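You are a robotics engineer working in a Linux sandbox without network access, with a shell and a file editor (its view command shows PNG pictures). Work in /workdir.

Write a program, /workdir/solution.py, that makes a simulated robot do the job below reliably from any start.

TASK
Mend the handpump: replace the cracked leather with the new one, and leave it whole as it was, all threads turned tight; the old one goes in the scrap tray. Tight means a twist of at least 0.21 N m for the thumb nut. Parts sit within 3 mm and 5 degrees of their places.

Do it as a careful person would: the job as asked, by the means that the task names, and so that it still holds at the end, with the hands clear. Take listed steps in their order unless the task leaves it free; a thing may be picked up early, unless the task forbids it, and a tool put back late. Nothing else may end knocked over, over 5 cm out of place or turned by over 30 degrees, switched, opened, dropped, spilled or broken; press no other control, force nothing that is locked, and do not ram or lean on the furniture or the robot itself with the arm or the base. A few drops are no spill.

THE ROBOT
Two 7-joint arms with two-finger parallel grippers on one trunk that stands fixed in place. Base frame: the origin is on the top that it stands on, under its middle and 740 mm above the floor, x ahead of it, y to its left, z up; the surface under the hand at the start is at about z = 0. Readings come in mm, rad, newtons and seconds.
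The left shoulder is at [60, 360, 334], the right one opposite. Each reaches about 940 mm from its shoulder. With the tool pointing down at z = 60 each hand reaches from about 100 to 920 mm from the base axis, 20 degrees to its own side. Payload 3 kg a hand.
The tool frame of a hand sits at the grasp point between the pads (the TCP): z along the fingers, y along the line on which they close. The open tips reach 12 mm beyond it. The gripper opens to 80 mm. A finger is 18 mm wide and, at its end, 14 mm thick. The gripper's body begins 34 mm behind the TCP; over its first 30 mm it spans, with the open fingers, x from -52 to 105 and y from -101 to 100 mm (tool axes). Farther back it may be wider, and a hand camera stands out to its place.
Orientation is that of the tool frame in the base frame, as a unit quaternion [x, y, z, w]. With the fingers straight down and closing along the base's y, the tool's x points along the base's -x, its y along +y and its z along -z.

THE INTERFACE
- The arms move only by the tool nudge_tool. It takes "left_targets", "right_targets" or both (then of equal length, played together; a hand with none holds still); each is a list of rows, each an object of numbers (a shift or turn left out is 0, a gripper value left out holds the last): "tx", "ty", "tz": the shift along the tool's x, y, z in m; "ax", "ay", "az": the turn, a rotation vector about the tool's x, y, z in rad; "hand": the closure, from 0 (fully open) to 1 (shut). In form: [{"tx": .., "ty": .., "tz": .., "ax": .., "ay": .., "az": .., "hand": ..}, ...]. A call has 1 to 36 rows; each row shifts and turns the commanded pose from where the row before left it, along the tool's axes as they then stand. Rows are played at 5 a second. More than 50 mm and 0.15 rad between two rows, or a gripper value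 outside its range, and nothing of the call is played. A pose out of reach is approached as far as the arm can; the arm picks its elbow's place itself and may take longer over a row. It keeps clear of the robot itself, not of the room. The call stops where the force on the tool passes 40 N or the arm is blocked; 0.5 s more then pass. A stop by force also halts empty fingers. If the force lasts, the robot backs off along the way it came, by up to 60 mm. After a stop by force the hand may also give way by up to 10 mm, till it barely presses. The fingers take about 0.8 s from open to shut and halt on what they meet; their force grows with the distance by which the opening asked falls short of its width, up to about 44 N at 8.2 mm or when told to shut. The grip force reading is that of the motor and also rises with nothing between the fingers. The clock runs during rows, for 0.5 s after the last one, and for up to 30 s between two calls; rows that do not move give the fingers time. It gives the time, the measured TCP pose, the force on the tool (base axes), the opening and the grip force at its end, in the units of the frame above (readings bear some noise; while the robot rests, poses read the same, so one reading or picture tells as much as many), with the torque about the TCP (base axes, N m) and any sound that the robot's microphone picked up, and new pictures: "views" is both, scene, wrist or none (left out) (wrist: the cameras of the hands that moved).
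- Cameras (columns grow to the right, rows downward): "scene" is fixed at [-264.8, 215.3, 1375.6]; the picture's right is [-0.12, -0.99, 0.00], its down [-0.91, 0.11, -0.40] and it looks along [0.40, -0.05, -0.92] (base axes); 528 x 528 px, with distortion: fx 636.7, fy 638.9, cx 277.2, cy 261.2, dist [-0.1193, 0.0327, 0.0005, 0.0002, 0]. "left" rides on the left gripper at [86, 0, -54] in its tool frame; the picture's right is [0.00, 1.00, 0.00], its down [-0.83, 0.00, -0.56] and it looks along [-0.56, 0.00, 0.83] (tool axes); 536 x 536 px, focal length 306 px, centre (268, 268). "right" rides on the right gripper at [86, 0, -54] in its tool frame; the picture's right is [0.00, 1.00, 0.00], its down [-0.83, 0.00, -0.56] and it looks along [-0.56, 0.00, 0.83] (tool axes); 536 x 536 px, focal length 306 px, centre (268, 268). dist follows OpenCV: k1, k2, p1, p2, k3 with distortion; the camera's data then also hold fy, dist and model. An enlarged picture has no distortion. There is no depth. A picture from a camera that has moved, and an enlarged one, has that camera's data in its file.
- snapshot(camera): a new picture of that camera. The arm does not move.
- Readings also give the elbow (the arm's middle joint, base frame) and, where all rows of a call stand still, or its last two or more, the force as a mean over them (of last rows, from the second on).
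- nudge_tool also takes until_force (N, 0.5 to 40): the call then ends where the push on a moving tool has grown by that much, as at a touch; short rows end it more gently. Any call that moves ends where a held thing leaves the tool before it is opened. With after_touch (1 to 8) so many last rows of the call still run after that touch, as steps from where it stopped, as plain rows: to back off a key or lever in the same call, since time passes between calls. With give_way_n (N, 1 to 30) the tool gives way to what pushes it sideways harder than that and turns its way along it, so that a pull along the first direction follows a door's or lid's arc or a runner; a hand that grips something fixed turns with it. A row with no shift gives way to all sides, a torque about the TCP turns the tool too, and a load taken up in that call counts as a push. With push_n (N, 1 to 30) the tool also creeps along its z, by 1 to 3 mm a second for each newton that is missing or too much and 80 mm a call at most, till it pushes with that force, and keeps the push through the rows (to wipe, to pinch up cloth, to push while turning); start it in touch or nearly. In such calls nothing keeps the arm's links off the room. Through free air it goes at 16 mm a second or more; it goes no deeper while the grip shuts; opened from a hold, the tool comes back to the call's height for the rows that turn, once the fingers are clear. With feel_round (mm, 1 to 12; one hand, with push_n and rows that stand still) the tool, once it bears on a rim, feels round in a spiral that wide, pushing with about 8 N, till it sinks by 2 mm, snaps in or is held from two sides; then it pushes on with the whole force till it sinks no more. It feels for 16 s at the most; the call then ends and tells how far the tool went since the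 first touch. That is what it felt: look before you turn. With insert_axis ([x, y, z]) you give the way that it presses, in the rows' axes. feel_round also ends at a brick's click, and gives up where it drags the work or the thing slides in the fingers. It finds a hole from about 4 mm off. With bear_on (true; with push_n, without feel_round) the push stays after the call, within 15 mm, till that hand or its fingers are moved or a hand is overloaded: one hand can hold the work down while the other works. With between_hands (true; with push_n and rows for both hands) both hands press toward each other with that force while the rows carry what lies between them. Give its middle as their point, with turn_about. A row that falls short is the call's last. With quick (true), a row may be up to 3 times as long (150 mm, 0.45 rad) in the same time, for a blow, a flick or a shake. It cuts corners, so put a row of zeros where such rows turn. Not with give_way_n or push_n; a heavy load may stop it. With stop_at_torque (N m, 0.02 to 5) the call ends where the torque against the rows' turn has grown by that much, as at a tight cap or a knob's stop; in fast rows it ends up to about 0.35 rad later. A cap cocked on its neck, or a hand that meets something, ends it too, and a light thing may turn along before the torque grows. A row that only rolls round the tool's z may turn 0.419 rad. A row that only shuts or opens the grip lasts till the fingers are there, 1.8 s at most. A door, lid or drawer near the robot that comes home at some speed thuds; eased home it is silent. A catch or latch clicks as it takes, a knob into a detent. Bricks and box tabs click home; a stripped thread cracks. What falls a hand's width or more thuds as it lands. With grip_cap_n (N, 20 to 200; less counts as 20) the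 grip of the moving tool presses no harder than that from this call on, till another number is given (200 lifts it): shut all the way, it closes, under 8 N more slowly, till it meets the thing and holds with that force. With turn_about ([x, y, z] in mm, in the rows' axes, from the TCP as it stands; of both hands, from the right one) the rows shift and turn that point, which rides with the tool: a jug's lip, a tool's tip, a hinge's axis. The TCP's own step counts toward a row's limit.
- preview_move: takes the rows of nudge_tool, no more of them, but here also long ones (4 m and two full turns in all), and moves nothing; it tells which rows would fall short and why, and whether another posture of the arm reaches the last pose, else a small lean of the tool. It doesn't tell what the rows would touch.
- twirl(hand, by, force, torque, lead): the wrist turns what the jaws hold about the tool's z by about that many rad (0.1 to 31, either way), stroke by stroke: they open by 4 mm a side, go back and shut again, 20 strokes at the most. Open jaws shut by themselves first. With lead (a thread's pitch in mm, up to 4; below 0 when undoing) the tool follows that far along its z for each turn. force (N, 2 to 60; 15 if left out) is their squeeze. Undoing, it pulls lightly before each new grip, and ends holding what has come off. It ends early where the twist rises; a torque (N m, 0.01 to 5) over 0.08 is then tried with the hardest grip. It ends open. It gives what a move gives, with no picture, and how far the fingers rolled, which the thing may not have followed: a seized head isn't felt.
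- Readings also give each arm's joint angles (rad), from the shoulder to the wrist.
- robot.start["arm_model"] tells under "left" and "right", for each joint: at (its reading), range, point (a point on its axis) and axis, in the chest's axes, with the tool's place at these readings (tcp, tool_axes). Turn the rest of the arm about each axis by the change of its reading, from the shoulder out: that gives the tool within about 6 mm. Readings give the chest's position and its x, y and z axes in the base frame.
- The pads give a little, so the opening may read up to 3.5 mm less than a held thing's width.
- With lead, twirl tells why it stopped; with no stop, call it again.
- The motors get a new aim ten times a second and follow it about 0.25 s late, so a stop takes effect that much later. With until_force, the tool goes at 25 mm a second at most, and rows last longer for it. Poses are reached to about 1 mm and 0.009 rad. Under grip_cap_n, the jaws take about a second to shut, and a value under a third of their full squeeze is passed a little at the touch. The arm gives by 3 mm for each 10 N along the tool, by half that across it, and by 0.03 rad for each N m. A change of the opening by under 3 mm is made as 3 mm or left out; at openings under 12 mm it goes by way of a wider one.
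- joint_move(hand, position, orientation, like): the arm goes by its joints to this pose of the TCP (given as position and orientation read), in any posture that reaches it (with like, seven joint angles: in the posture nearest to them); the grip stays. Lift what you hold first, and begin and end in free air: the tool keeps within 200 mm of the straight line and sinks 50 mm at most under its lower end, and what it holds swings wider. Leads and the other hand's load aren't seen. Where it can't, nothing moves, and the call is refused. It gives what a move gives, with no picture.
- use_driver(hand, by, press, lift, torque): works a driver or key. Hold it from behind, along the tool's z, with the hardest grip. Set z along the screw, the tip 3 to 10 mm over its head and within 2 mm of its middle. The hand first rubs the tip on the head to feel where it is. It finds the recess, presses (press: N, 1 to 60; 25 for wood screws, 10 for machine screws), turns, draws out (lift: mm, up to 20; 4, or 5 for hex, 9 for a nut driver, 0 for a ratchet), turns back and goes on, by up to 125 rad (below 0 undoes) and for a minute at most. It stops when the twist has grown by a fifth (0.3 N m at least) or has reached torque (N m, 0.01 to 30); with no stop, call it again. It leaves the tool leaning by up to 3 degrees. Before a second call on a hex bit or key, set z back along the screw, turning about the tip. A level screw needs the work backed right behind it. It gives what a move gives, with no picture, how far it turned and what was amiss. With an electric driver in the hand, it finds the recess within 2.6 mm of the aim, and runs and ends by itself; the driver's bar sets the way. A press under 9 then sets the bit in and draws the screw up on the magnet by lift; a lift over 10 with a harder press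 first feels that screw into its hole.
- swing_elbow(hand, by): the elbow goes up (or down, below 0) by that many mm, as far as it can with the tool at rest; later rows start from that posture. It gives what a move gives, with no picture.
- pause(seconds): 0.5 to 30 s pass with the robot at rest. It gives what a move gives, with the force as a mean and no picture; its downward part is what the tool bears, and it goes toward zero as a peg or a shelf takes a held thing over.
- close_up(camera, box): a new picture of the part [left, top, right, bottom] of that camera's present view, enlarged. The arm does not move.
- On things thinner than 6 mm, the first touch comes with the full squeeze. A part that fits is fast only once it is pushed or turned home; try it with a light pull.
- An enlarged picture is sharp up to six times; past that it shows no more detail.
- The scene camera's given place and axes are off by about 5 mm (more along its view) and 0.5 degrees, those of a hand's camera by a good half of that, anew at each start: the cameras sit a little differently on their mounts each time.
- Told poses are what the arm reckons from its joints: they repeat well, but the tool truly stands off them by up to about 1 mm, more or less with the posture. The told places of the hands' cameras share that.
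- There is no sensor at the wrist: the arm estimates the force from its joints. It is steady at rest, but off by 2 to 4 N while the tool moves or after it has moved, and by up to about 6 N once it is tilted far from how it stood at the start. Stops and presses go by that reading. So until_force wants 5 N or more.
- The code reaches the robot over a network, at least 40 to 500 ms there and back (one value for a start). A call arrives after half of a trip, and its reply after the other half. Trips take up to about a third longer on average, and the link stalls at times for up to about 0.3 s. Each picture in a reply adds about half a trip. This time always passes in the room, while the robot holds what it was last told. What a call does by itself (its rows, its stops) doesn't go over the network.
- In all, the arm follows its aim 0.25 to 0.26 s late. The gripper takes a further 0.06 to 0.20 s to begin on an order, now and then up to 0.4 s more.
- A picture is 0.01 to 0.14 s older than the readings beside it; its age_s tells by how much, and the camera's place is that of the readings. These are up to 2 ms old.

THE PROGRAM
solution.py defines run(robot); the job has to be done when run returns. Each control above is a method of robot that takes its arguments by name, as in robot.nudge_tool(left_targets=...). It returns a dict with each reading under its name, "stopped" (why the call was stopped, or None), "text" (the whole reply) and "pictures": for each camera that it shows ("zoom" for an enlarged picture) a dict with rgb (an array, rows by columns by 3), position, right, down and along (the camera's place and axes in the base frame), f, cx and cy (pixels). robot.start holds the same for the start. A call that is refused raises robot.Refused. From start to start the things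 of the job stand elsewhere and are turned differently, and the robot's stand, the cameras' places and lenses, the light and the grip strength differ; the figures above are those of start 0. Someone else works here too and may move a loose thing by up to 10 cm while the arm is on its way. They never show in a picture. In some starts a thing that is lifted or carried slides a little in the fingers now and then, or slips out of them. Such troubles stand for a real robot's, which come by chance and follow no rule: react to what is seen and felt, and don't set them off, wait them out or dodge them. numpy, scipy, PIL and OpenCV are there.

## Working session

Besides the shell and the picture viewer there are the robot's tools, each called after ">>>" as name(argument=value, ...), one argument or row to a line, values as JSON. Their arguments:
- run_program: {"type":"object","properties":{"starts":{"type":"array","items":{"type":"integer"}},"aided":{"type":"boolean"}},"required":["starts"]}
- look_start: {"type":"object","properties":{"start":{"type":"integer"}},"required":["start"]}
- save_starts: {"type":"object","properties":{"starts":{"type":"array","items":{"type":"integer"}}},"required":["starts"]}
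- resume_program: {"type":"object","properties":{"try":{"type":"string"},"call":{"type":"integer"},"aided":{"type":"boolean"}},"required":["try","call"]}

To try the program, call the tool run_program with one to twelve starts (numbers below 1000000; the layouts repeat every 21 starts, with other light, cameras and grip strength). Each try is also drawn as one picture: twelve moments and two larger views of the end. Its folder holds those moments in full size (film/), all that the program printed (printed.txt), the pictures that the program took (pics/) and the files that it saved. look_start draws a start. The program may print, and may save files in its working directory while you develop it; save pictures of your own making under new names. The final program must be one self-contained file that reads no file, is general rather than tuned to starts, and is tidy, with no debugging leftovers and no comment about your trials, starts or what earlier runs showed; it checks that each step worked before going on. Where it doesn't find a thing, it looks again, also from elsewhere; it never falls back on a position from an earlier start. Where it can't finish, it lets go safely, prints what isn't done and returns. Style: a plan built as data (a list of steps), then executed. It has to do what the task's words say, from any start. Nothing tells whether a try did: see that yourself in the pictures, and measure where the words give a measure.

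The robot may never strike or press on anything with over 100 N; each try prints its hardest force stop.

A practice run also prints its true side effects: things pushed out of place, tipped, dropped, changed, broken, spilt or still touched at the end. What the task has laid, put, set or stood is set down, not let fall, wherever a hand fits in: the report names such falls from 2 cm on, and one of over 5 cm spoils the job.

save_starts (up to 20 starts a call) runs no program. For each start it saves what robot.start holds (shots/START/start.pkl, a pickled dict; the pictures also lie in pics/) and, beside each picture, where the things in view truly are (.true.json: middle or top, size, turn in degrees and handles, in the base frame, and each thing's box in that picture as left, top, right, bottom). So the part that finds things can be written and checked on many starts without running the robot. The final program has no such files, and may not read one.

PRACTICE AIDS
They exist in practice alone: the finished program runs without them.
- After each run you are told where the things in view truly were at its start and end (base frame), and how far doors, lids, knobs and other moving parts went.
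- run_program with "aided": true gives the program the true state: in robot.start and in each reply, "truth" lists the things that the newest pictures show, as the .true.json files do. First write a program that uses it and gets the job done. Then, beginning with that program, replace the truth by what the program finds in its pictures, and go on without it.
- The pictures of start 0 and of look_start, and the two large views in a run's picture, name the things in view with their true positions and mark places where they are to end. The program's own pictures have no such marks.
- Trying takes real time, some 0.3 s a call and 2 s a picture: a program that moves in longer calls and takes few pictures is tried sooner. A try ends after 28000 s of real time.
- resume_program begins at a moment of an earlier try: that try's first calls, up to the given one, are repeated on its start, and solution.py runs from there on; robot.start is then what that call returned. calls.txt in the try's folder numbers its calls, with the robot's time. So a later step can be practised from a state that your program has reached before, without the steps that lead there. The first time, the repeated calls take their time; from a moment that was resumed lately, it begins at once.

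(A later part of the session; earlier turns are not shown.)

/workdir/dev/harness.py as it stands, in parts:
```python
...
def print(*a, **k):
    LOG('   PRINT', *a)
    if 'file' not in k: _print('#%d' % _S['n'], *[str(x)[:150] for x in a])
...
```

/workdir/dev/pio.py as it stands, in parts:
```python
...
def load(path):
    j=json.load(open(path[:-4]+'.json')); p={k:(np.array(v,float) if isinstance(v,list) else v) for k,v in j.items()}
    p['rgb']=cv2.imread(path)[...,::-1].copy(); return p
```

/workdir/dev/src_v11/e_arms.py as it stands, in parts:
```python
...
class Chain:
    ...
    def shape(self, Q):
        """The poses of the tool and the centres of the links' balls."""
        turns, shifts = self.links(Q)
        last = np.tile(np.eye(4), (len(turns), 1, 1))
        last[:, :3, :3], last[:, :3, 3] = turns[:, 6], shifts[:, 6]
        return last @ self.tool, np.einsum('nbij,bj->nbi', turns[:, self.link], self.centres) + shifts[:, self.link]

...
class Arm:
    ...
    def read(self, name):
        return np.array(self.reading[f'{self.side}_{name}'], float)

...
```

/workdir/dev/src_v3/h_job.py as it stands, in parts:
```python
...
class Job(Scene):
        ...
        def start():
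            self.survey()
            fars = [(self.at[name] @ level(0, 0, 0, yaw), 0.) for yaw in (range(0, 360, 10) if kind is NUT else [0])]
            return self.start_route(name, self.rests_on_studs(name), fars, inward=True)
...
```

```bash
cd /workdir && ls && ls dev | head -100 && ls runs | tail -20 && cat dev/hops.py && cat dev/exp8.py
```

```text
dev
pics
runs
shots
solution.py
src
start0
a.txt
bad_0.pkl
bad_14.pkl
build.py
dims.py
drop.py
dropn.py
drops.pkl
e1.py
e2.py
e3.py
ed.py
exp1.py
exp2.py
exp3.py
exp4.py
exp5.py
exp6.py
exp7.py
exp8.py
f.sh
final_v11.py
final_v5.py
fingercal.py
g.sh
geo.py
harness.py
hops.py
keep
kin.py
lg.sh
lib0.py
m0.png
m1.png
m2.png
m3.png
mont.py
nutH0.pkl
nutH1.pkl
nutfits.pkl
nutset.pkl
ortho.py
ov.py
pio.py
prev1.pkl
prev2.pkl
reach.py
rep.py
src_v1
src_v10
src_v11
src_v2
src_v3
src_v4
src_v6
src_v7
src_v8
src_v9
summ.py
t1.py
t10.py
t11.py
t12.py
t13.py
t14.py
t15.py
t16.py
t17.py
t18.py
t19.py
t2.py
t20.py
t21.py
t22.py
t23.py
t24.py
t25.py
t26.py
t27.py
t28.py
t29.py
t3.py
t30.py
t31.py
t32.py
t33.py
t34.py
t35.py
t36.py
t37.py
t4.py
t40.py
t41.py
t42.py
t43.py
t44.py
t45.py
t46.py
t47.py
t48.py
042_start176
042_start177
042_start178
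042_start179
042_start180
042_start181
042_start182
042_start183
042_start184
042_start185
042_start186
043_start175
044_start163
044_start164
044_start165
044_start168
044_start169
044_start175
044_start179
044_start185

HOPS = []
_ask = Arm.ask
def ask(self, control, **k):
    if control != 'joint_move': return _ask(self, control, **k)
    before = self.joints; other = np.array(self.reading[('left' if self.side == 'right' else 'right') + '_joint angles'])
    try:
        r = _ask(self, control, **k)
        HOPS.append(dict(side=self.side, before=before, like=np.array(k['like']), after=np.array(r[self.side + '_joint angles']), other=other, n=_S['n'], stopped=r['stopped'], text=[l for l in r['text'].split('\n') if not l.startswith(('left_', 'right_', 'chest', 'head', 'time'))]))
        if np.abs(HOPS[-1]['after'] - k['like']).max() > .12: LOG('   DEVIATION', before, HOPS[-1]['like'], HOPS[-1]['after'])
        return r
    except Trouble as e:
        HOPS.append(dict(side=self.side, before=before, like=np.array(k['like']), after=None, other=other, n=_S['n'], text=str(e))); raise
    finally:
        pickle.dump(HOPS, open('hops.pkl', 'wb'))
Arm.ask = ask

HOPS = []
_ask = Arm.ask
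def ask(self, control, **k):
    if control != 'joint_move': return _ask(self, control, **k)
    before = self.joints; other = np.array(self.reading[('left' if self.side == 'right' else 'right') + '_joint angles'])
    try:
        r = _ask(self, control, **k)
        HOPS.append(dict(side=self.side, before=before, like=np.array(k['like']), after=np.array(r[self.side + '_joint angles']), other=other, n=_S['n'], stopped=r['stopped'], text=[l for l in r['text'].split('\n') if not l.startswith(('left_', 'right_', 'chest', 'head', 'time'))]))
        if np.abs(HOPS[-1]['after'] - k['like']).max() > .12: LOG('   DEVIATION', before, HOPS[-1]['like'], HOPS[-1]['after'])
        return r
    except Trouble as e:
        HOPS.append(dict(side=self.side, before=before, like=np.array(k['like']), after=None, other=other, n=_S['n'], text=str(e))); raise
    finally:
        pickle.dump(HOPS, open('hops.pkl', 'wb'))
Arm.ask = ask
def roam(job):
    job.rest(PARKED)
    for k in range(10):
        name = ['new leather', 'right nut', 'left nut', 'pump', 'new leather'][k % 5]
        spots = job.spots(name)
        for routes in job.routes(name, job.at[name], spots[RANDOM.integers(len(spots) // 2):][:300], RANDOM.choice(LEEWAYS), 20):
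            for route in routes[:1] + routes[len(routes) // 2:][:1]:
                for q in (route.near.posture, route.far.posture)[RANDOM.integers(2):][:1]:
                    try:
                        route.arm.go([THINGS[name][1].opening])
                        if job.room(route.arm, route.arm.width).gap(q[None])[0] > 0: job.travel(route.arm, q)
                    except Trouble as e: print(e)
                    job.rest(PARKED)
    job.roamed = True
PLAN = PLAN[:1] + [Step('roam', roam, lambda job: hasattr(job, 'roamed'), [])]
```

```bash
cd /workdir && cat src/e_*.py
```

```text
# ---------------------------------------------------------------------------------------- the arms

HAND_BALLS = np.array([(x, y, -46, 14) for x in (-10, 12) for y in np.linspace(-89, 89, 11)]
                      + [(0, y, z, 28) for y in np.linspace(-77, 77, 6) for z in (-62, -80)]
                      + [(x, y, z, 10) for x in (-44, -30) for y in (-10, 10) for z in (-50, -64)]
                      + [(0, 0, -95, 38), (0, 0, -130, 53), (60, 0, -127, 33), (55, 0, -82, 18)]
                      + [(88, y, -54, 23) for y in (-6, 6)], float)
# The postures in which an arm overlooks the bench, and in which it is out of the other's way.
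LOOKOUT = np.array([.15, -.66, -.13, 2.31, .26, 1.99, .03])
PARKED = np.array([0., -.66, 0., 1.72, 0., 2.15, 0.])
LINK_MARGIN, JOINT_MARGIN, FARTHEST_BACK = 8., .06, -1.35


def finger_balls(width):
    finger = (3, 7, 6, 7), (-3, 7, 6, 7), (0, 9, -3, 10), (0, 13, -13, 11), (0, 22, -27, 13)
    return np.array([(x, s * (width / 2 + y), z, r) for s in (1, -1) for x, y, z, r in finger])


class Chain:
    """The kinematics of one arm for many postures at once, with balls that cover its links."""

    def __init__(self, start, side):
        model, chest = start['arm_model'][side], np.array(start['chest position'])
        self.home = np.array(model['at'])
        self.low, self.high = np.array(model['range']).T
        self.low[1] = max(self.low[1], FARTHEST_BACK)
        self.points, self.axes = np.array(model['point']) + chest, unit(model['axis'])
        self.tool = pose(model['tcp'] + chest, Rotation.from_matrix(np.array(model['tool_axes']).T).as_matrix())
        self.cross = np.array([np.cross(np.eye(3), a) for a in self.axes])
        shoulder, _, _, elbow, wrist, _, flange = self.points
        upper, down = unit(self.points[2] - shoulder), self.tool[:3, 2]
        fore = self.axes[4] * np.sign(self.axes[4] @ (wrist - elbow))
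        aside = self.axes[5] * (1 if side == 'right' else -1)
        flange = flange + down * ((wrist - flange) @ down)
        balls = [(0, shoulder + k * self.axes[1], 58) for k in (-70, 0, 70)]
        balls += [(link, shoulder + k * upper, 60) for link, k in ((1, 110), (1, 170), (2, 220), (2, 265))]
        balls += [(2, elbow + k * self.axes[3], 57) for k in (-55, 0, 55)]
        balls += [(3, wrist - k * fore, 58) for k in (320, 280, 230)]
        balls += [(4, wrist - k * fore + off * aside, r) for k, off, r in
                  ((185, 40, 48), (140, 75, 34), (100, 82, 34), (55, 82, 40), (0, 80, 50), (0, 35, 50))]
        balls += [(5, wrist - 5 * aside, 50), (5, (wrist + flange) / 2, 48)]
        balls += [(5, flange + k * down, 48) for k in (-35, 0, 35)]
        self.link, self.centres, self.radii = (np.array(part) for part in zip(*balls))

    def links(self, Q):
        change = (np.atleast_2d(Q) - self.home)[..., None, None]
        own = np.eye(3) + np.sin(change) * self.cross + (1 - np.cos(change)) * (self.cross @ self.cross)
        turns, shifts = [np.tile(np.eye(3), (len(own), 1, 1))], [np.zeros((len(own), 3))]
        for i in range(7):
            turns.append(turns[-1] @ own[:, i])
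            shifts.append(shifts[-1] + (turns[-2] - turns[-1]) @ self.points[i])
        return np.stack(turns[1:], 1), np.stack(shifts[1:], 1)

    def shape(self, Q):
        """The poses of the tool and the centres of the links' balls."""
        turns, shifts = self.links(Q)
        last = np.tile(np.eye(4), (len(turns), 1, 1))
        last[:, :3, :3], last[:, :3, 3] = turns[:, 6], shifts[:, 6]
        return last @ self.tool, np.einsum('nbij,bj->nbi', turns[:, self.link], self.centres) + shifts[:, self.link]

    def solve(self, Q, T, rounds):
        """The least changes of the postures Q that reach the poses T, and which of them arrive."""
        for done in range(rounds + 1):
            turns, shifts = self.links(Q)
            place = turns[:, 6] @ self.tool[:3, 3] + shifts[:, 6]
            twist = T[..., :3, :3] @ (turns[:, 6] @ self.tool[:3, :3]).transpose(0, 2, 1)
            error = np.c_[(T[..., :3, 3] - place) / 250, Rotation.from_matrix(twist).as_rotvec()]
            if done == rounds:
                return Q, np.linalg.norm(error, axis=1) < 2e-3
            axes = np.einsum('nkij,kj->nki', turns, self.axes)
            levers = place[:, None] - np.einsum('nkij,kj->nki', turns, self.points) - shifts
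            columns = np.concatenate([np.cross(axes, levers) / 250, axes], 2)
            step = (columns @ np.linalg.solve(columns.transpose(0, 2, 1) @ columns + 1e-4 * np.eye(6), error[..., None]))[..., 0]
            step /= np.maximum(1, 2 * np.abs(step).max(1, keepdims=True))
            Q = np.clip(Q + step, self.low + (rounds > 5) * .2, self.high - (rounds > 5) * .2)

    def solids(self, q):
        (tool,), (centres,) = self.shape(q)
        hand = placed(tool, [block((-55, -102, -150), (110, 102, 12), 40.)])
        return hand + [ball(c, r) for c, r in zip(centres, self.radii)]


class Room:
    """What one arm, with its jaws at some opening, has to keep clear of."""

    def __init__(self, chain, solids, opening, leeway):
        self.chain = chain
        self.solids, self.foot = Solids(solids), Solids(foot_fence(chain.points[0, 1], leeway))
        self.hand = np.r_[HAND_BALLS, finger_balls(opening)]
        self.pads = self.hand[:, 2] > -5

    def hand_gaps(self, T):
        gaps = self.solids.distance(riding(T, self.hand)) - self.hand[:, 3]
        return np.c_[gaps[:, self.pads].min(1), gaps[:, ~self.pads].min(1)]

    def hand_fits(self, stances):
        return self.hand_gaps(tool_pose(stances)).min(1) > 0

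    def gaps(self, Q, load=None):
        """Per posture, the clearances of pads, hand, links, own foot, own body, each joint and the load's balls."""
        chain = self.chain
        T, centres = chain.shape(Q)
        near, moving, far = chain.link <= 1, chain.link >= 1, chain.link >= 4
        outer = np.concatenate([centres[:, far], riding(T, self.hand)], 1), np.r_[chain.radii[far], self.hand[:, 3]]
        gaps = [*self.hand_gaps(T).T, self.solids.distance(centres[:, moving]) - chain.radii[moving] - LINK_MARGIN,
                self.foot.distance(outer[0]) - outer[1],
                np.linalg.norm(outer[0][:, :, None] - centres[:, None, near], axis=3) - outer[1][:, None] - chain.radii[near],
                *(100 * (np.minimum(Q - chain.low, chain.high - Q) - JOINT_MARGIN)).T]
        if load is not None:
            spots = riding(T, load)
            gaps += [np.minimum(self.solids.distance(spots), self.foot.distance(spots) + 12) - load[..., 3],
                     np.linalg.norm(spots[:, :, None] - centres[:, None], axis=3) - load[..., 3:] - chain.radii]
        return np.array([g.reshape(len(T), -1).min(1) for g in gaps]).T

    def gap(self, Q, load=None):
        """The least clearance in each posture; the pads have to come close to things, so theirs counts fourfold."""
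        gaps = self.gaps(Q, load)
        return np.minimum(4 * gaps[:, 0], gaps[:, 1:].min(1))

    def freest(self, Q):
        return Q[np.minimum(self.gaps(Q).min(1), 60).argmax()]

    def postures(self, stances, tries):
        """Clear postures that reach the stances, and the index of the stance of each."""
        index = np.repeat(np.arange(len(stances)), tries)
        seeds = RANDOM.uniform(self.chain.low, self.chain.high, (len(index), 7))
        seeds[::2, :6] = LOOKOUT[:6] + RANDOM.normal(0, .6, seeds[::2, :6].shape)
        Q, arrived = self.chain.solve(seeds, tool_pose(stances[index]), 24)
        if arrived.any():
            arrived[arrived] = self.gap(Q[arrived]) > 0
        return Q[arrived], index[arrived]

    def follow(self, Q, ways, loads=None):
        """Track each way from its posture as the arm would: the last postures and the least clearances."""
        Q, gap = Q.copy(), np.full(len(Q), 50.)
        for leg in range(ways.shape[1] - 1):
            for stances in between(ways[:, leg], ways[:, leg + 1], 25., 10.) if len(Q) else ():
                live = np.flatnonzero(gap > 0)
                if len(live):
                    after, arrived = self.chain.solve(Q[live], tool_pose(stances[live]), 3)
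                    smooth = arrived & (np.abs(after - Q[live]).max(1) < .4)
                    room = self.gap(after, None if loads is None else loads[live])
                    Q[live], gap[live] = after, np.where(smooth, np.minimum(gap[live], room), -1.)
        return Q, gap

    def path(self, start, goal):
        """Postures from start to goal, between which the arm can go by its joints."""
        ends = np.array([start, goal])
        least, wanted = self.gaps(ends) - 1.5, np.array([1, 1, 1.3, .7, .7] + 7 * [.8])

        def line(a, b):
            return np.linspace(a, b, 2 + int(np.abs(b - a).max() / .02))[1:]

        def clear(Q):
            away = np.abs(Q[:, None] - ends).max(2, keepdims=True)
            return (self.gaps(Q) >= np.minimum((least + 2 * margin * wanted * away).min(1), margin * wanted)).all(1)

        def grow(tree, towards):
            branch = min(tree, key=lambda nodes: np.linalg.norm(nodes[-1] - towards))
            whole = line(branch[-1], towards)
            for Q in np.array_split(whole, 1 + len(whole) // 15):
                free = clear(Q).cumprod().sum()
                if free > 3 or free == len(Q):
                    branch = branch + [Q[-1 if free == len(Q) else free - 3]]
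                    tree.append(branch)
                if free < len(Q):
                    return branch, False
            return branch, True

        trees = [[start]], [[goal]]
        for count, margin in enumerate(np.linspace(32., 8., 1200)):
            tree = trees[count % 2]
            centres = start + RANDOM.random() * (goal - start), PARKED, *[tree[i][-1] for i in RANDOM.integers(len(tree), size=3)]
            samples = centres[count % 5] + RANDOM.normal(0, RANDOM.uniform(.1, .6), (12, 7))
            grown, _ = grow(tree, self.freest(samples) if count else goal)
            joined, met = grow(trees[1 - count % 2], grown[-1])
            if met:
                nodes = (grown + joined[::-1])[::-1 if count % 2 else 1]
                kept = [0]
                while kept[-1] < len(nodes) - 1:
                    kept.append(next((j for j in range(len(nodes) - 1, kept[-1] + 1, -1)
                                      if clear(line(nodes[kept[-1]], nodes[j])).all()), kept[-1] + 1))
                return [nodes[i] for i in kept]
        raise Trouble('there is no clear path for the arm')


class Arm:
    """One arm with its camera.  `aim` is the commanded pose, from which the rows of a move count,
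    and `shunned` holds the stances at which something went wrong."""

    def __init__(self, robot, side):
        self.robot, self.side, self.reading = robot, side, robot.start
        self.chain = Chain(robot.start, side)
        self.aim, self.stance, self.shunned = self.pose, stance_of(self.pose), []
        self.mount = inverse(self.pose) @ told_camera(robot.start['pictures'][side])

    def read(self, name):
        return np.array(self.reading[f'{self.side}_{name}'], float)

    @property
    def pose(self):
        return pose(self.read('position'), Rotation.from_quat(self.read('orientation')).as_matrix())

    @property
    def joints(self):
        return self.read('joint angles')

    @property
    def width(self):
        return float(self.read('gripper_width'))

    def dislike(self, stances):
        """An extra cost for stances like the shunned ones."""
        off = stances[..., None, :] - np.reshape(self.shunned, (-1, 6))
        off[..., 3] = wrap(off[..., 3])
        return 3 * np.exp(-((off / [40, 40, 40, 25, 25, 25]) ** 2).sum(-1)).sum(-1)

    def forget_aim(self):
        self.aim, self.stance = self.pose, stance_of(self.pose, self.stance[3])

    def ask(self, control, **arguments):
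        try:
            return getattr(self.robot, control)(**arguments)
        except self.robot.Refused as why:
            raise Trouble(f'{control} was refused: {why}') from None

    def pause(self, seconds=.5):
        self.reading = self.ask('pause', seconds=seconds)

    def rows(self, way, step, swing):
        """The rows for a way: stances to pass, and numbers, which are openings of the jaws.

        The robot keeps four decimals of a row, so each row makes up for the rounding of the last.
        """
        rows, aim, at = [], self.aim, self.stance
        for item in way:
            if np.isscalar(item):
                rows.append({'hand': float(np.clip(1 - item / 80, 0, 1))})
                continue
            for at in between(at, item, step, swing):
                change = inverse(aim) @ tool_pose(at)
                values = np.r_[change[:3, 3] / 1000, Rotation.from_matrix(change[:3, :3]).as_rotvec()].round(4)
                aim = aim @ pose(1000 * values[:3], Rotation.from_rotvec(values[3:]).as_matrix())
                rows.append(dict(zip(('tx', 'ty', 'tz', 'ax', 'ay', 'az'), values.tolist())))
        return rows, aim, at

    def move(self, way, step=25., swing=8., **options):
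        """Follow a way; tells why the arm stopped short of its end, if it did."""
        rows, self.aim, self.stance = self.rows(way, step, swing)
        for first in range(0, len(rows), 36):
            self.reading = self.ask('nudge_tool', **{f'{self.side}_targets': rows[first:first + 36]}, **options)
            why = self.reading['stopped'] or ('out of reach' in self.reading['text'] and 'out of reach')
            if why:
                self.forget_aim()
                return why
        return None

    def go(self, way, **options):
        why = self.move(way, **options)
        if why:
            raise Trouble(f'the {self.side} arm stopped: {why}')

    def feel(self, target, force, step=2.):
        """Go straight and slowly towards a stance; tells whether something was met on the way."""
        line, aimed = unit((target - self.stance)[:3]), target
        why = self.move([target], step=step, until_force=force)
        if why and 'was asked' not in why:
            raise Trouble(f'the {self.side} arm stopped: {why}')
        if why:
            self.stance = shifted(aimed, line * (line @ (self.pose[:3, 3] - aimed[:3])))
            self.aim = tool_pose(self.stance)
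        return bool(why)

    def lower(self, target, depth=5.):
        """Feel down to a stance and a little beyond; tells how far above it something bore the hand."""
        for force in (8., 13.):
            if not self.feel(raised(target, -depth), force) or self.pose[2, 3] < target[2] + 3:
                break
        return self.pose[2, 3] - target[2]

    def feel_round(self):
        """Press lightly downward and feel round till what is held sinks."""
        self.reading = self.ask('nudge_tool', **{f'{self.side}_targets': [{}] * 3}, push_n=8., feel_round=4.,
                                insert_axis=(-self.aim[2, :3]).round(4).tolist())
        self.forget_aim()

    def reaches(self, way):
        rows = self.rows(way, 200., 30.)[0][:36]
        return 'every row is in reach' in self.ask('preview_move', **{f'{self.side}_targets': rows})['text']

    def travel(self, path):
        """Go by the joints through postures, in hops short enough to be made as they are planned.

        Tells whether the tool arrived; the robot may decline a hop, or end it in a posture of its own.
        """
        planned = path[0]
        for a, b in zip(path, path[1:]):
            tools = self.chain.shape(np.linspace(a, b, 20))[0]
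            length = np.linalg.norm(np.diff(tools[:, :3, 3], axis=0), axis=1).sum()
            for q in np.linspace(a, b, 2 + int(max(length / 280, np.abs(b - a).max() / 1.3)))[1:]:
                if np.abs(self.joints - planned).max() > .12:
                    return False
                T, planned = self.chain.shape(q)[0][0], q
                try:
                    self.reading = self.ask('joint_move', hand=self.side, position=T[:3, 3].tolist(), like=q.tolist(),
                                            orientation=Rotation.from_matrix(T[:3, :3]).as_quat().tolist())
                except Trouble:
                    return False
                self.aim, self.stance = T, stance_of(T)
                if self.reading['stopped']:
                    self.forget_aim()
                    raise Trouble(f"the {self.side} arm stopped: {self.reading['stopped']}")
        return True

    def look(self, centre=None, radius=0.):
        """A view of all that the camera sees, or an enlarged one of a ball; None if that is out of sight."""
        if centre is None:
            picture = self.ask('snapshot', camera=self.side)['pictures'][self.side]
        else:
            whole = self.robot.start['pictures'][self.side]
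            x, y, depth = apply(inverse(self.pose @ self.mount), centre)
            size = whole['rgb'].shape[0]
            middle = np.array([whole['cx'], whole['cy']]) + whole['f'] * np.array([x, y]) / max(depth, 1.)
            if middle.min() < 0 or middle.max() > size:
                return None
            half = int(np.clip(whole['f'] * radius * np.linalg.norm([x, y, depth]) / depth ** 2, size / 12, size / 2))
            corner = np.clip(middle - half, 0, size - 2 * half).astype(int)
            picture = self.ask('close_up', camera=self.side, box=[*corner.tolist(), *(corner + 2 * half).tolist()])['pictures']['zoom']
        return View(picture, self.pose @ self.mount, placed(self.pose, hand_solids(self.width)))

    def calibrate(self):
        """Find how the camera truly sits, from where it sees the open fingers."""
        self.go([80., 80.])
        view = self.look()
        view.screens = []
        found = fit([view], Kind(finger_edges(80.)), self.pose, (10, 10, 10, 0, 0, 0), (3, 3, 3, .3, .3, .3))
        if found.share < .7:
            raise Trouble(f'the {self.side} camera does not see its fingers')
        self.mount = inverse(found.pose) @ view.camera

    def true_camera(self, seen, true):
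        """Turn the camera about the TCP, so that it sees a far point where that truly is."""
        seen, true = apply(inverse(self.pose), [seen, true])
        self.mount = pose(axes=Rotation.align_vectors([true], [seen])[0].as_matrix()) @ self.mount
```

```bash
cd /workdir && cat > dev/t80.py <<'EOF'
import pickle,glob,numpy as np
np.set_printoptions(precision=2,suppress=True,linewidth=200)
H=[]
for f in sorted(glob.glob('runs/044_start*/hops.pkl')):
    for h in pickle.load(open(f,'rb')):
        h['start']=int(f.split('start')[1].split('/')[0]); H.append(h)
print(len(H),'hops')
ref=[h for h in H if h['after'] is None]
dev=[h for h in H if h['after'] is not None and np.abs(h['after']-h['like']).max()>.12]
print(len(ref),'refused',len(dev),'deviated', sum(1 for h in H if h.get('stopped')),'stopped')
for h in dev:
    print(h['start'],h['n'],h['side'],'stop',h['stopped'],'\n   b',h['before'],'\n   l',h['like'],'\n   a',h['after'], h['text'][:2])
import collections
print(collections.Counter(h['text'][:200] for h in ref))
d=np.array([np.abs(h['after']-h['like']).max() for h in H if h['after'] is not None]); print(np.percentile(d,[50,90,95,98,99]).round(3))
EOF
python3 dev/t80.py | cut -c1-260 | head -120; cat dev/build.py
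```

```text
2531 hops
0 refused 71 deviated 3 stopped
163 99 left stop None 
   b [ 0.89  0.25 -0.37  2.49  0.21  0.86 -3.16] 
   l [ 0.78 -0.06 -0.15  2.23  0.1   1.4  -2.57] 
   a [ 0.94 -0.06 -0.31  2.23  0.09  1.4  -2.56] []
163 318 right stop None 
   b [ 0.   -0.66  0.    1.72  0.    2.15  0.  ] 
   l [ 0.15 -0.67  0.25  1.98  0.72  1.48  0.38] 
   a [ 0.58 -0.64  0.01  2.    0.5   1.35  0.54] []
164 115 left stop None 
   b [ 0.85 -0.34  0.53  2.77  2.53 -0.32 -2.02] 
   l [ 0.86 -0.24  0.83  2.8   2.66 -0.18 -2.03] 
   a [ 0.89 -0.24  0.84  2.82  2.53 -0.18 -1.85] []
164 126 left stop None 
   b [ 0.55 -0.48  0.47  2.61  2.4   0.01 -2.06] 
   l [ 0.84 -0.39  0.47  2.77  2.57 -0.17 -2.2 ] 
   a [ 0.87 -0.4   0.5   2.8   2.42 -0.17 -2.01] []
164 128 left stop None 
   b [ 0.84 -0.36  0.57  2.79  2.43 -0.18 -1.98] 
   l [ 0.83 -0.27  0.79  2.77  2.63 -0.23 -2.08] 
   a [ 0.93 -0.25  0.75  2.8   2.47 -0.24 -1.87] []
164 131 left stop None 
   b [ 0.84 -0.31  0.58  2.76  2.47 -0.29 -2.09] 
   l [ 0.22 -0.07  0.82  2.7   2.47 -0.24 -1.6 ] 
   a [ 0.36 -0.07  0.69  2.72  2.39 -0.24 -1.52] []
164 132 left stop None 
   b [ 0.36 -0.07  0.69  2.72  2.39 -0.24 -1.52] 
   l [ 0.74 -0.39  0.68  2.75  2.37 -0.26 -2.47] 
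   a [ 0.8  -0.38  0.66  2.78  2.26 -0.28 -2.34] []
164 133 left stop None 
   b [ 0.8  -0.38  0.66  2.78  2.26 -0.28 -2.34] 
   l [ 0.66 -0.46  0.51  2.43  2.22 -0.11 -2.45] 
   a [ 0.64 -0.47  0.55  2.47  2.08 -0.1  -2.29] []
164 136 left stop None 
   b [ 0.66 -0.23  0.67  2.81  2.24 -0.26 -2.08] 
   l [ 0.85 -0.22  0.79  2.79  2.64 -0.18 -2.06] 
   a [ 0.92 -0.22  0.78  2.81  2.49 -0.17 -1.87] []
164 139 left stop None 
   b [ 0.66 -0.4   0.68  2.74  1.86 -0.33 -2.12] 
   l [ 0.34 -0.13  0.4   2.62  2.38 -0.2  -1.91] 
   a [ 0.47 -0.14  0.31  2.66  2.21 -0.21 -1.71] []
164 195 left stop None 
   b [-0.01 -0.66  0.    1.72  0.    2.15 -0.  ] 
   l [ 0.36 -0.55 -0.03  1.86 -0.75  1.62 -0.3 ] 
   a [ 1.76 -0.89 -0.57  1.78 -1.41  2.33  0.02] []
164 201 left stop None 
   b [ 1.25  0.41  0.18  2.1  -2.51 -0.2  -1.05] 
   l [ 1.27  0.51  0.23  2.07 -2.66 -0.2  -0.96] 
   a [ 1.27  0.51  0.21  2.09 -2.54 -0.2  -1.1 ] []
164 223 left stop None 
   b [ 0.63 -0.2   0.08  2.02  0.56  1.15  0.53] 
   l [0.97 0.02 0.09 2.18 0.83 0.63 0.8 ] 
   a [0.78 0.02 0.28 2.19 0.83 0.63 0.8 ] []
164 278 right stop None 
   b [ 0.43 -0.16  0.11  1.64  0.32  1.75  0.29] 
   l [0.69 0.08 0.13 1.61 0.48 1.53 0.43] 
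   a [0.56 0.08 0.27 1.61 0.47 1.53 0.44] []
164 305 left stop None 
   b [ 0.76 -0.19  0.8   2.8   2.27 -0.3  -2.03] 
   l [ 0.86 -0.24  0.83  2.8   2.66 -0.18 -2.03] 
   a [ 0.92 -0.24  0.81  2.82  2.52 -0.18 -1.85] []
164 307 left stop None 
   b [ 0.91 -0.16  0.66  2.78  2.43 -0.27 -1.93] 
   l [ 0.64 -0.47  0.78  2.72  2.46 -0.19 -2.16] 
   a [ 0.7  -0.46  0.79  2.78  2.2  -0.2  -1.85] []
164 333 left stop None 
   b [ 0.6  -0.27  0.01  1.98 -0.34  1.8  -0.6 ] 
   l [ 0.23  0.04  0.39  2.23 -0.53  1.64 -0.81] 
   a [ 0.37  0.03  0.24  2.23 -0.53  1.64 -0.82] []
164 353 right stop None 
   b [ 0.32  0.96  1.36  1.06 -1.23  2.53  0.21] 
   l [ 0.71  1.48  1.59  0.67 -1.75  2.47 -0.3 ] 
   a [ 0.73  1.43  1.46  0.66 -1.62  2.43 -0.3 ] []
164 370 left stop None 
   b [ 0.24 -0.36  0.1   1.74  0.15  1.77  0.22] 
   l [ 0.5  -0.06  0.18  1.76  0.31  1.39  0.45] 
   a [ 0.38 -0.06  0.3   1.76  0.31  1.4   0.44] []
165 130 left stop None 
   b [-0.27 -0.15 -0.3   2.26 -0.03  1.44  0.18] 
   l [-0.41  0.04 -0.05  2.45  0.18  1.23  0.19] 
   a [-0.2   0.05 -0.25  2.45  0.19  1.23  0.18] []
165 291 right stop None 
   b [-0.83 -0.06  1.6   2.29 -1.55  0.06  0.95] 
   l [-1.13  0.32  2.    2.25 -2.2  -0.01  1.24] 
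   a [-1.08  0.38  1.95  2.29 -2.12  0.04  1.11] []
165 292 right stop None 
   b [-1.08  0.38  1.95  2.29 -2.12  0.04  1.11] 
   l [-1.17  0.3   2.01  2.46 -2.19 -0.05  1.21] 
   a [-1.14  0.35  1.97  2.49 -2.1  -0.01  1.09] []
165 294 right stop None 
   b [-0.94  0.29  1.98  2.33 -1.91  0.34  0.94] 
   l [-1.41  0.24  2.1   2.3  -2.5  -0.08  1.22] 
   a [-1.39  0.26  2.06  2.33 -2.4  -0.06  1.09] []
165 297 right stop None 
   b [-1.32  0.31  2.01  2.27 -2.15  0.05  0.92] 
   l [-1.37  0.25  2.    2.54 -2.32 -0.06  1.23] 
   a [-1.36  0.28  1.97  2.57 -2.22 -0.04  1.1 ] []
165 303 right stop None 
   b [-1.45  0.15  1.87  2.73 -1.98 -0.18  1.33] 
   l [-1.28  0.15  2.03  2.75 -2.2  -0.13  1.4 ] 
   a [-1.33  0.17  2.06  2.79 -2.07 -0.11  1.24] []
165 305 right stop None 
   b [-1.44  0.2   1.98  2.68 -2.04 -0.22  1.22] 
   l [-1.4   0.15  2.04  2.5  -2.3  -0.16  1.3 ] 
   a [-1.46  0.16  2.06  2.54 -2.12 -0.15  1.09] []
165 326 left stop None 
   b [ 0.5  -0.21 -0.01  2.49  0.55  1.36  0.33] 
   l [ 0.6  -0.06 -0.22  2.55  0.63  1.11  0.56] 
   a [ 0.42 -0.06 -0.05  2.55  0.64  1.12  0.55] []
165 327 left stop None 
   b [ 0.42 -0.06 -0.05  2.55  0.64  1.12  0.55] 
   l [ 0.68 -0.07 -0.03  2.74  0.73  1.09  0.44] 
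   a [ 0.56 -0.07  0.1   2.74  0.73  1.1   0.43] []
168 65 left stop None 
   b [ 0.58  0.37  0.55  1.83 -0.42  0.92 -1.26] 
   l [ 0.35 -0.    0.57  1.9  -0.36  1.07 -0.79] 
   a [ 0.48  0.    0.44  1.9  -0.35  1.07 -0.8 ] []
168 70 right stop stopped (right hand): the arm was blocked (forearm on something outside); the commanded pose is now the measured one 
   b [-0.02 -0.66  0.01  1.72  0.01  2.15 -0.01] 
import sys,glob,base64
# usage: build.py final | dev [state.pkl|-] [steps]
src=''.join(open(f).read() for f in sorted(glob.glob('/workdir/src/*.py')))
if sys.argv[1]!='final':
    res=base64.b64encode(open(sys.argv[2],'rb').read()).decode() if len(sys.argv)>2 and sys.argv[2]!='-' else None
    steps=eval(sys.argv[3]) if len(sys.argv)>3 else None
    src+="\nRESUME=%r\nSTEPS=%r\nTRACE='examine seek see_held start_route arrive reach_nut reach_for set_down thread_on feel_centre look_around still_there deliver'.split()\n"%(res,steps)
    if len(sys.argv)>4: src+=open(sys.argv[4]).read()
    src+=open('/workdir/dev/harness.py').read()
open('/workdir/solution.py','w').write(src); compile(src,'s','exec'); print(len(src.split('\n')),'lines')
```

```bash
cd /workdir && cat > dev/t81.py <<'EOF'
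exec(open('dev/t80.py').read().split('for h in dev:')[0])
import sys
ns={}
exec(''.join(open(f).read() for f in sorted(glob.glob('src/*.py'))),ns)
st=pickle.load(open(sorted(glob.glob('shots/*/start.pkl'))[0],'rb'))
CH={s:ns['Chain'](st,s) for s in ('left','right')}
print(CH['right'].low,CH['right'].high)
def big(h):
    c=CH[h['side']]
    T,cen=c.shape(np.array([h['like'],h['after']]))
    return np.linalg.norm(cen[0]-cen[1],axis=1).max()
for h in H:
    if h['after'] is not None: h['big']=big(h)
B=[h for h in H if h.get('big',0)>15 or h.get('stopped')]
print(len(B))
for h in B:
    c=CH[h['side']]; T,cen=c.shape(np.array([h['before'],h['like']]))
    print(h['start'],h['n'],h['side'],'%.0fmm'%h['big'],(h['stopped'] or '')[22:70],'\n   b',h['before'],T[0,:3,3].round(),'\n   l',h['like'],T[1,:3,3].round(),'\n   a',h['after'])
EOF
python3 dev/t81.py | cut -c1-200 | head -150
```

```text
2531 hops
0 refused 71 deviated 3 stopped
[-2.86 -1.35 -2.86  0.1  -2.86 -0.58 -3.65] [2.86 1.73 2.86 3.04 2.86 3.12 2.08]
99
163 273 right 24mm  
   b [-0.1  -0.72  0.81  2.39  0.84  1.59 -1.33] [239.  -7. 374.] 
   l [-0.15 -0.75  1.22  2.72  1.26  1.32 -2.  ] [178. -15. 192.] 
   a [-0.1  -0.68  1.18  2.73  1.23  1.25 -1.98]
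163 274 right 23mm  
   b [-0.1  -0.68  1.18  2.73  1.23  1.25 -1.98] [178. -15. 192.] 
   l [-0.08 -0.79  1.34  2.78  1.46  1.18 -2.28] [157.  -4. 160.] 
   a [-0.06 -0.72  1.32  2.78  1.43  1.12 -2.28]
163 275 right 20mm  
   b [-0.06 -0.72  1.32  2.78  1.43  1.12 -2.28] [157.  -5. 160.] 
   l [-0.11 -0.71  1.31  2.77  1.4   1.11 -2.26] [177.  -6. 164.] 
   a [-0.08 -0.65  1.29  2.77  1.37  1.05 -2.25]
163 276 right 23mm  
   b [-0.08 -0.65  1.29  2.77  1.37  1.05 -2.25] [177.  -6. 164.] 
   l [-0.43 -0.76  0.94  2.45  0.98  1.7  -1.65] [284. -50. 332.] 
   a [-0.36 -0.7   0.9   2.46  0.94  1.65 -1.61]
163 277 right 21mm  
   b [-0.36 -0.7   0.9   2.46  0.94  1.65 -1.61] [284. -50. 332.] 
   l [-0.75 -0.82  0.57  2.14  0.55  2.3  -1.03] [ 291. -231.  513.] 
   a [-0.67 -0.78  0.53  2.15  0.55  2.26 -0.97]
163 318 right 77mm  
   b [ 0.   -0.66  0.    1.72  0.    2.15  0.  ] [ 300. -359.  681.] 
   l [ 0.15 -0.67  0.25  1.98  0.72  1.48  0.38] [344. -66. 667.] 
   a [ 0.58 -0.64  0.01  2.    0.5   1.35  0.54]
164 115 left 22mm  
   b [ 0.85 -0.34  0.53  2.77  2.53 -0.32 -2.02] [227.  89. 219.] 
   l [ 0.86 -0.24  0.83  2.8   2.66 -0.18 -2.03] [122.  68. 160.] 
   a [ 0.89 -0.24  0.84  2.82  2.53 -0.18 -1.85]
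164 126 left 23mm  
   b [ 0.55 -0.48  0.47  2.61  2.4   0.01 -2.06] [352.  24. 349.] 
   l [ 0.84 -0.39  0.47  2.77  2.57 -0.17 -2.2 ] [235.  65. 230.] 
   a [ 0.87 -0.4   0.5   2.8   2.42 -0.17 -2.01]
164 128 left 26mm  
   b [ 0.84 -0.36  0.57  2.79  2.43 -0.18 -1.98] [222.  59. 219.] 
   l [ 0.83 -0.27  0.79  2.77  2.63 -0.23 -2.08] [145.  65. 178.] 
   a [ 0.93 -0.25  0.75  2.8   2.47 -0.24 -1.87]
164 132 left 17mm  
   b [ 0.36 -0.07  0.69  2.72  2.39 -0.24 -1.52] [301. 139. 150.] 
   l [ 0.74 -0.39  0.68  2.75  2.37 -0.26 -2.47] [241.  59. 246.] 
   a [ 0.8  -0.38  0.66  2.78  2.26 -0.28 -2.34]
164 133 left 19mm  
   b [ 0.8  -0.38  0.66  2.78  2.26 -0.28 -2.34] [240.  60. 246.] 
   l [ 0.66 -0.46  0.51  2.43  2.22 -0.11 -2.45] [328. -42. 432.] 
   a [ 0.64 -0.47  0.55  2.47  2.08 -0.1  -2.29]
164 136 left 23mm  
   b [ 0.66 -0.23  0.67  2.81  2.24 -0.26 -2.08] [260. 103. 186.] 
   l [ 0.85 -0.22  0.79  2.79  2.64 -0.18 -2.06] [128.  64. 158.] 
   a [ 0.92 -0.22  0.78  2.81  2.49 -0.17 -1.87]
164 139 left 22mm  
   b [ 0.66 -0.4   0.68  2.74  1.86 -0.33 -2.12] [310.  44. 308.] 
   l [ 0.34 -0.13  0.4   2.62  2.38 -0.2  -1.91] [401. 177. 201.] 
   a [ 0.47 -0.14  0.31  2.66  2.21 -0.21 -1.71]
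164 172 left 16mm  
   b [ 0.51  1.19  1.64  1.95 -1.05  2.44  0.17] [ 96. -60. 266.] 
   l [ 0.41  1.07  1.77  1.88 -1.17  2.27  0.31] [ 118. -121.  336.] 
   a [ 0.4   1.02  1.75  1.88 -1.13  2.23  0.29]
164 173 left 25mm  
   b [ 0.4   1.02  1.75  1.88 -1.13  2.23  0.29] [ 118. -121.  337.] 
   l [ 0.14  0.8   1.69  1.81 -1.3   2.52  0.34] [309. -46. 426.] 
   a [ 0.13  0.72  1.64  1.81 -1.24  2.44  0.32]
164 195 left 250mm  
   b [-0.01 -0.66  0.    1.72  0.    2.15 -0.  ] [300. 360. 681.] 
   l [ 0.36 -0.55 -0.03  1.86 -0.75  1.62 -0.3 ] [458. 379. 692.] 
   a [ 1.76 -0.89 -0.57  1.78 -1.41  2.33  0.02]
164 196 left 19mm  
   b [ 1.76 -0.89 -0.57  1.78 -1.41  2.33  0.02] [458. 380. 692.] 
   l [ 1.62 -0.63 -0.45  1.89 -1.69  1.8  -0.24] [476. 207. 784.] 
   a [ 1.51 -0.6  -0.4   1.89 -1.64  1.74 -0.23]
164 201 left 17mm  
   b [ 1.25  0.41  0.18  2.1  -2.51 -0.2  -1.05] [  52. -168.  126.] 
   l [ 1.27  0.51  0.23  2.07 -2.66 -0.2  -0.96] [  20. -149.   83.] 
   a [ 1.27  0.51  0.21  2.09 -2.54 -0.2  -1.1 ]
164 305 left 22mm  
   b [ 0.76 -0.19  0.8   2.8   2.27 -0.3  -2.03] [199.  78. 176.] 
   l [ 0.86 -0.24  0.83  2.8   2.66 -0.18 -2.03] [122.  68. 160.] 
   a [ 0.92 -0.24  0.81  2.82  2.52 -0.18 -1.85]
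164 307 left 38mm  
   b [ 0.91 -0.16  0.66  2.78  2.43 -0.27 -1.93] [170.  77. 163.] 
   l [ 0.64 -0.47  0.78  2.72  2.46 -0.19 -2.16] [238.  36. 268.] 
   a [ 0.7  -0.46  0.79  2.78  2.2  -0.2  -1.85]
164 334 left 17mm  
   b [ 0.37  0.03  0.24  2.23 -0.53  1.64 -0.82] [432. 226. 276.] 
   l [-0.69  0.68  1.18  2.5  -1.61  1.21 -1.45] [470. 208.  77.] 
   a [-0.65  0.63  1.15  2.5  -1.58  1.16 -1.45]
164 335 left 25mm  
   b [-0.65  0.63  1.15  2.5  -1.58  1.16 -1.45] [470. 207.  78.] 
   l [-0.91  1.11  1.56  2.56 -2.03  1.19 -1.79] [469.  62. 176.] 
   a [-0.9   1.03  1.55  2.56 -2.    1.12 -1.77]
164 336 left 24mm  
   b [-0.9   1.03  1.55  2.56 -2.    1.12 -1.77] [469.  62. 176.] 
   l [-1.26  1.44  1.5   2.92 -2.37  0.96 -1.97] [353.  67. 199.] 
   a [-1.25  1.37  1.52  2.91 -2.36  0.91 -1.92]
164 344 right 17mm  
   b [ 0.3   0.27  0.86  1.66 -1.06  2.36 -0.19] [433. -66. 494.] 
   l [ 0.34  0.86  1.23  1.52 -1.42  2.38 -0.32] [432.  77. 345.] 
   a [ 0.38  0.8   1.16  1.51 -1.36  2.33 -0.33]
164 345 right 23mm  
   b [ 0.38  0.8   1.16  1.51 -1.36  2.33 -0.33] [433.  77. 345.] 
   l [ 0.41  1.44  1.57  1.38 -1.77  2.38 -0.45] [394. 165. 199.] 
   a [ 0.41  1.35  1.48  1.38 -1.66  2.31 -0.44]
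165 72 right 16mm  
   b [-0.23 -0.61  0.48  2.05  0.29  1.88 -0.06] [ 352. -191.  521.] 
   l [-0.53 -0.58  1.    2.37  0.6   1.62 -0.13] [ 333. -118.  312.] 
   a [-0.48 -0.54  0.96  2.38  0.57  1.6  -0.11]
165 73 right 20mm  
   b [-0.48 -0.54  0.96  2.38  0.57  1.6  -0.11] [ 334. -119.  312.] 
   l [-0.8  -0.54  1.5   2.7   0.9   1.36 -0.2 ] [ 247. -147.  132.] 
   a [-0.79 -0.48  1.48  2.71  0.86  1.31 -0.17]
165 75 right 17mm  
   b [-0.91 -0.61  1.75  2.7   0.95  1.3  -0.33] [ 225. -151.   88.] 
   l [-0.94 -0.72  1.75  2.8   0.98  1.32 -0.41] [ 219. -216.   74.] 
   a [-0.96 -0.67  1.75  2.8   0.95  1.28 -0.39]
165 77 right 19mm  
   b [-0.94 -0.62  1.73  2.74  0.85  1.31 -0.34] [ 224. -195.   89.] 
   l [-0.62 -0.65  1.15  2.4   0.58  1.6  -0.24] [ 325. -124.  279.] 
   a [-0.58 -0.59  1.12  2.41  0.55  1.57 -0.2 ]
165 82 right 24mm  
   b [-0.52 -0.65  0.54  2.1   0.34  1.87 -0.43] [ 379. -249.  504.] 
   l [-1.04 -0.65  1.08  2.47  0.69  1.58 -0.86] [ 395. -263.  272.] 
   a [-0.98 -0.58  1.04  2.48  0.64  1.54 -0.81]
165 217 right 22mm  
   b [-0.47 -0.6   0.61  2.11  0.45  1.89 -0.18] [ 369. -192.  478.] 
   l [-0.91 -0.52  1.19  2.5   0.89  1.61 -0.35] [ 349. -150.  244.] 
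   a [-0.85 -0.46  1.15  2.51  0.86  1.57 -0.32]
165 218 right 25mm  
   b [-0.85 -0.46  1.15  2.51  0.86  1.57 -0.32] [ 349. -150.  243.] 
   l [-1.12 -0.49  1.47  2.66  1.12  1.45 -0.44] [ 326. -159.  156.] 
   a [-1.11 -0.42  1.46  2.66  1.07  1.39 -0.42]
165 221 right 22mm  
   b [-1.22 -0.72  1.86  2.6   1.09  1.39 -0.14] [ 282. -158.   74.] 
   l [-0.86 -0.59  1.44  2.6   1.    1.47 -0.45] [ 288. -113.  167.] 
   a [-0.84 -0.52  1.42  2.61  0.96  1.42 -0.42]
165 256 right 22mm  
   b [-1.51 -0.5   1.71  2.73  0.92  1.39 -0.36] [ 287. -264.  104.] 
   l [-1.16 -0.8   1.51  2.69  0.88  1.22 -0.4 ] [ 360. -285.  133.] 
   a [-1.15 -0.74  1.5   2.69  0.83  1.17 -0.35]
165 281 left 18mm  
   b [ 1.54  0.4  -0.57  1.96  0.48  1.53 -3.21] [258. -75. 192.] 
   l [ 1.64  0.78 -0.57  1.68  0.44  1.27 -3.3 ] [ 285. -175.   81.] 
   a [ 1.57  0.76 -0.48  1.68  0.38  1.26 -3.27]
165 291 right 21mm  
   b [-0.83 -0.06  1.6   2.29 -1.55  0.06  0.95] [429. 102. 315.] 
   l [-1.13  0.32  2.    2.25 -2.2  -0.01  1.24] [367. 109. 395.] 
   a [-1.08  0.38  1.95  2.29 -2.12  0.04  1.11]
165 292 right 16mm  
   b [-1.08  0.38  1.95  2.29 -2.12  0.04  1.11] [367. 109. 395.] 
```

```bash
cd /workdir && sed -i "s/h.get('big',0)>15/h.get('big',0)>30/" dev/t81.py && python3 dev/t81.py | cut -c1-200 | head -120
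```

```text
2531 hops
0 refused 71 deviated 3 stopped
[-2.86 -1.35 -2.86  0.1  -2.86 -0.58 -3.65] [2.86 1.73 2.86 3.04 2.86 3.12 2.08]
10
163 318 right 77mm  
   b [ 0.   -0.66  0.    1.72  0.    2.15  0.  ] [ 300. -359.  681.] 
   l [ 0.15 -0.67  0.25  1.98  0.72  1.48  0.38] [344. -66. 667.] 
   a [ 0.58 -0.64  0.01  2.    0.5   1.35  0.54]
164 195 left 250mm  
   b [-0.01 -0.66  0.    1.72  0.    2.15 -0.  ] [300. 360. 681.] 
   l [ 0.36 -0.55 -0.03  1.86 -0.75  1.62 -0.3 ] [458. 379. 692.] 
   a [ 1.76 -0.89 -0.57  1.78 -1.41  2.33  0.02]
164 307 left 38mm  
   b [ 0.91 -0.16  0.66  2.78  2.43 -0.27 -1.93] [170.  77. 163.] 
   l [ 0.64 -0.47  0.78  2.72  2.46 -0.19 -2.16] [238.  36. 268.] 
   a [ 0.7  -0.46  0.79  2.78  2.2  -0.2  -1.85]
168 70 right 133mm the arm was blocked (forearm on something outsid 
   b [-0.02 -0.66  0.01  1.72  0.01  2.15 -0.01] [ 300. -360.  681.] 
   l [ 0.18 -0.63  0.1   1.91 -0.79  1.36  0.12] [ 462. -361.  743.] 
   a [ 0.36 -0.71 -0.1   1.76 -0.4   2.12  0.06]
168 268 right 153mm the arm was blocked (forearm on something outsid 
   b [-0.01 -0.66  0.01  1.72  0.    2.15 -0.01] [ 300. -360.  681.] 
   l [ 0.12 -0.58  0.17  1.88 -0.59  1.63  0.28] [ 438. -349.  684.] 
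   a [ 0.36 -0.69 -0.11  1.74 -0.32  2.17  0.15]
168 304 right 32mm  
   b [-0.98 -0.22  1.48  2.69  1.07  1.2  -2.81] [ 298. -115.  145.] 
   l [-1.11 -0.35  1.58  2.78  0.93  1.14 -2.89] [ 280. -197.  103.] 
   a [-1.12 -0.26  1.58  2.78  0.86  1.08 -2.84]
175 65 right 204mm the arm was blocked; the commanded pose is now t 
   b [-0.01 -0.66  0.01  1.72  0.    2.15 -0.01] [ 300. -359.  681.] 
   l [-0.13 -0.66  0.34  1.94 -0.55  1.56  0.25] [ 425. -348.  684.] 
   a [ 0.87 -0.72 -0.27  1.78 -0.69  2.23  0.4 ]
185 146 left 32mm  
   b [ 0.39  1.09  1.8   1.62 -1.29  2.54 -0.02] [ 232. -120.  398.] 
   l [ 0.51  1.44  2.    1.92 -1.28  2.69  0.42] [120. -81. 351.] 
   a [ 0.46  1.34  1.94  1.93 -1.23  2.59  0.38]
185 147 left 31mm  
   b [ 0.46  1.34  1.94  1.93 -1.23  2.59  0.38] [120. -80. 351.] 
   l [ 0.57  1.53  1.8   1.91 -1.17  2.71  0.34] [ 97. -62. 266.] 
   a [ 0.55  1.42  1.75  1.92 -1.14  2.63  0.28]
185 148 left 31mm  
   b [ 0.55  1.42  1.75  1.92 -1.14  2.63  0.28] [ 96. -61. 266.] 
   l [ 0.5   1.33  1.89  1.88 -1.16  2.67  0.38] [124. -70. 343.] 
   a [ 0.46  1.23  1.84  1.9  -1.12  2.59  0.33]
```

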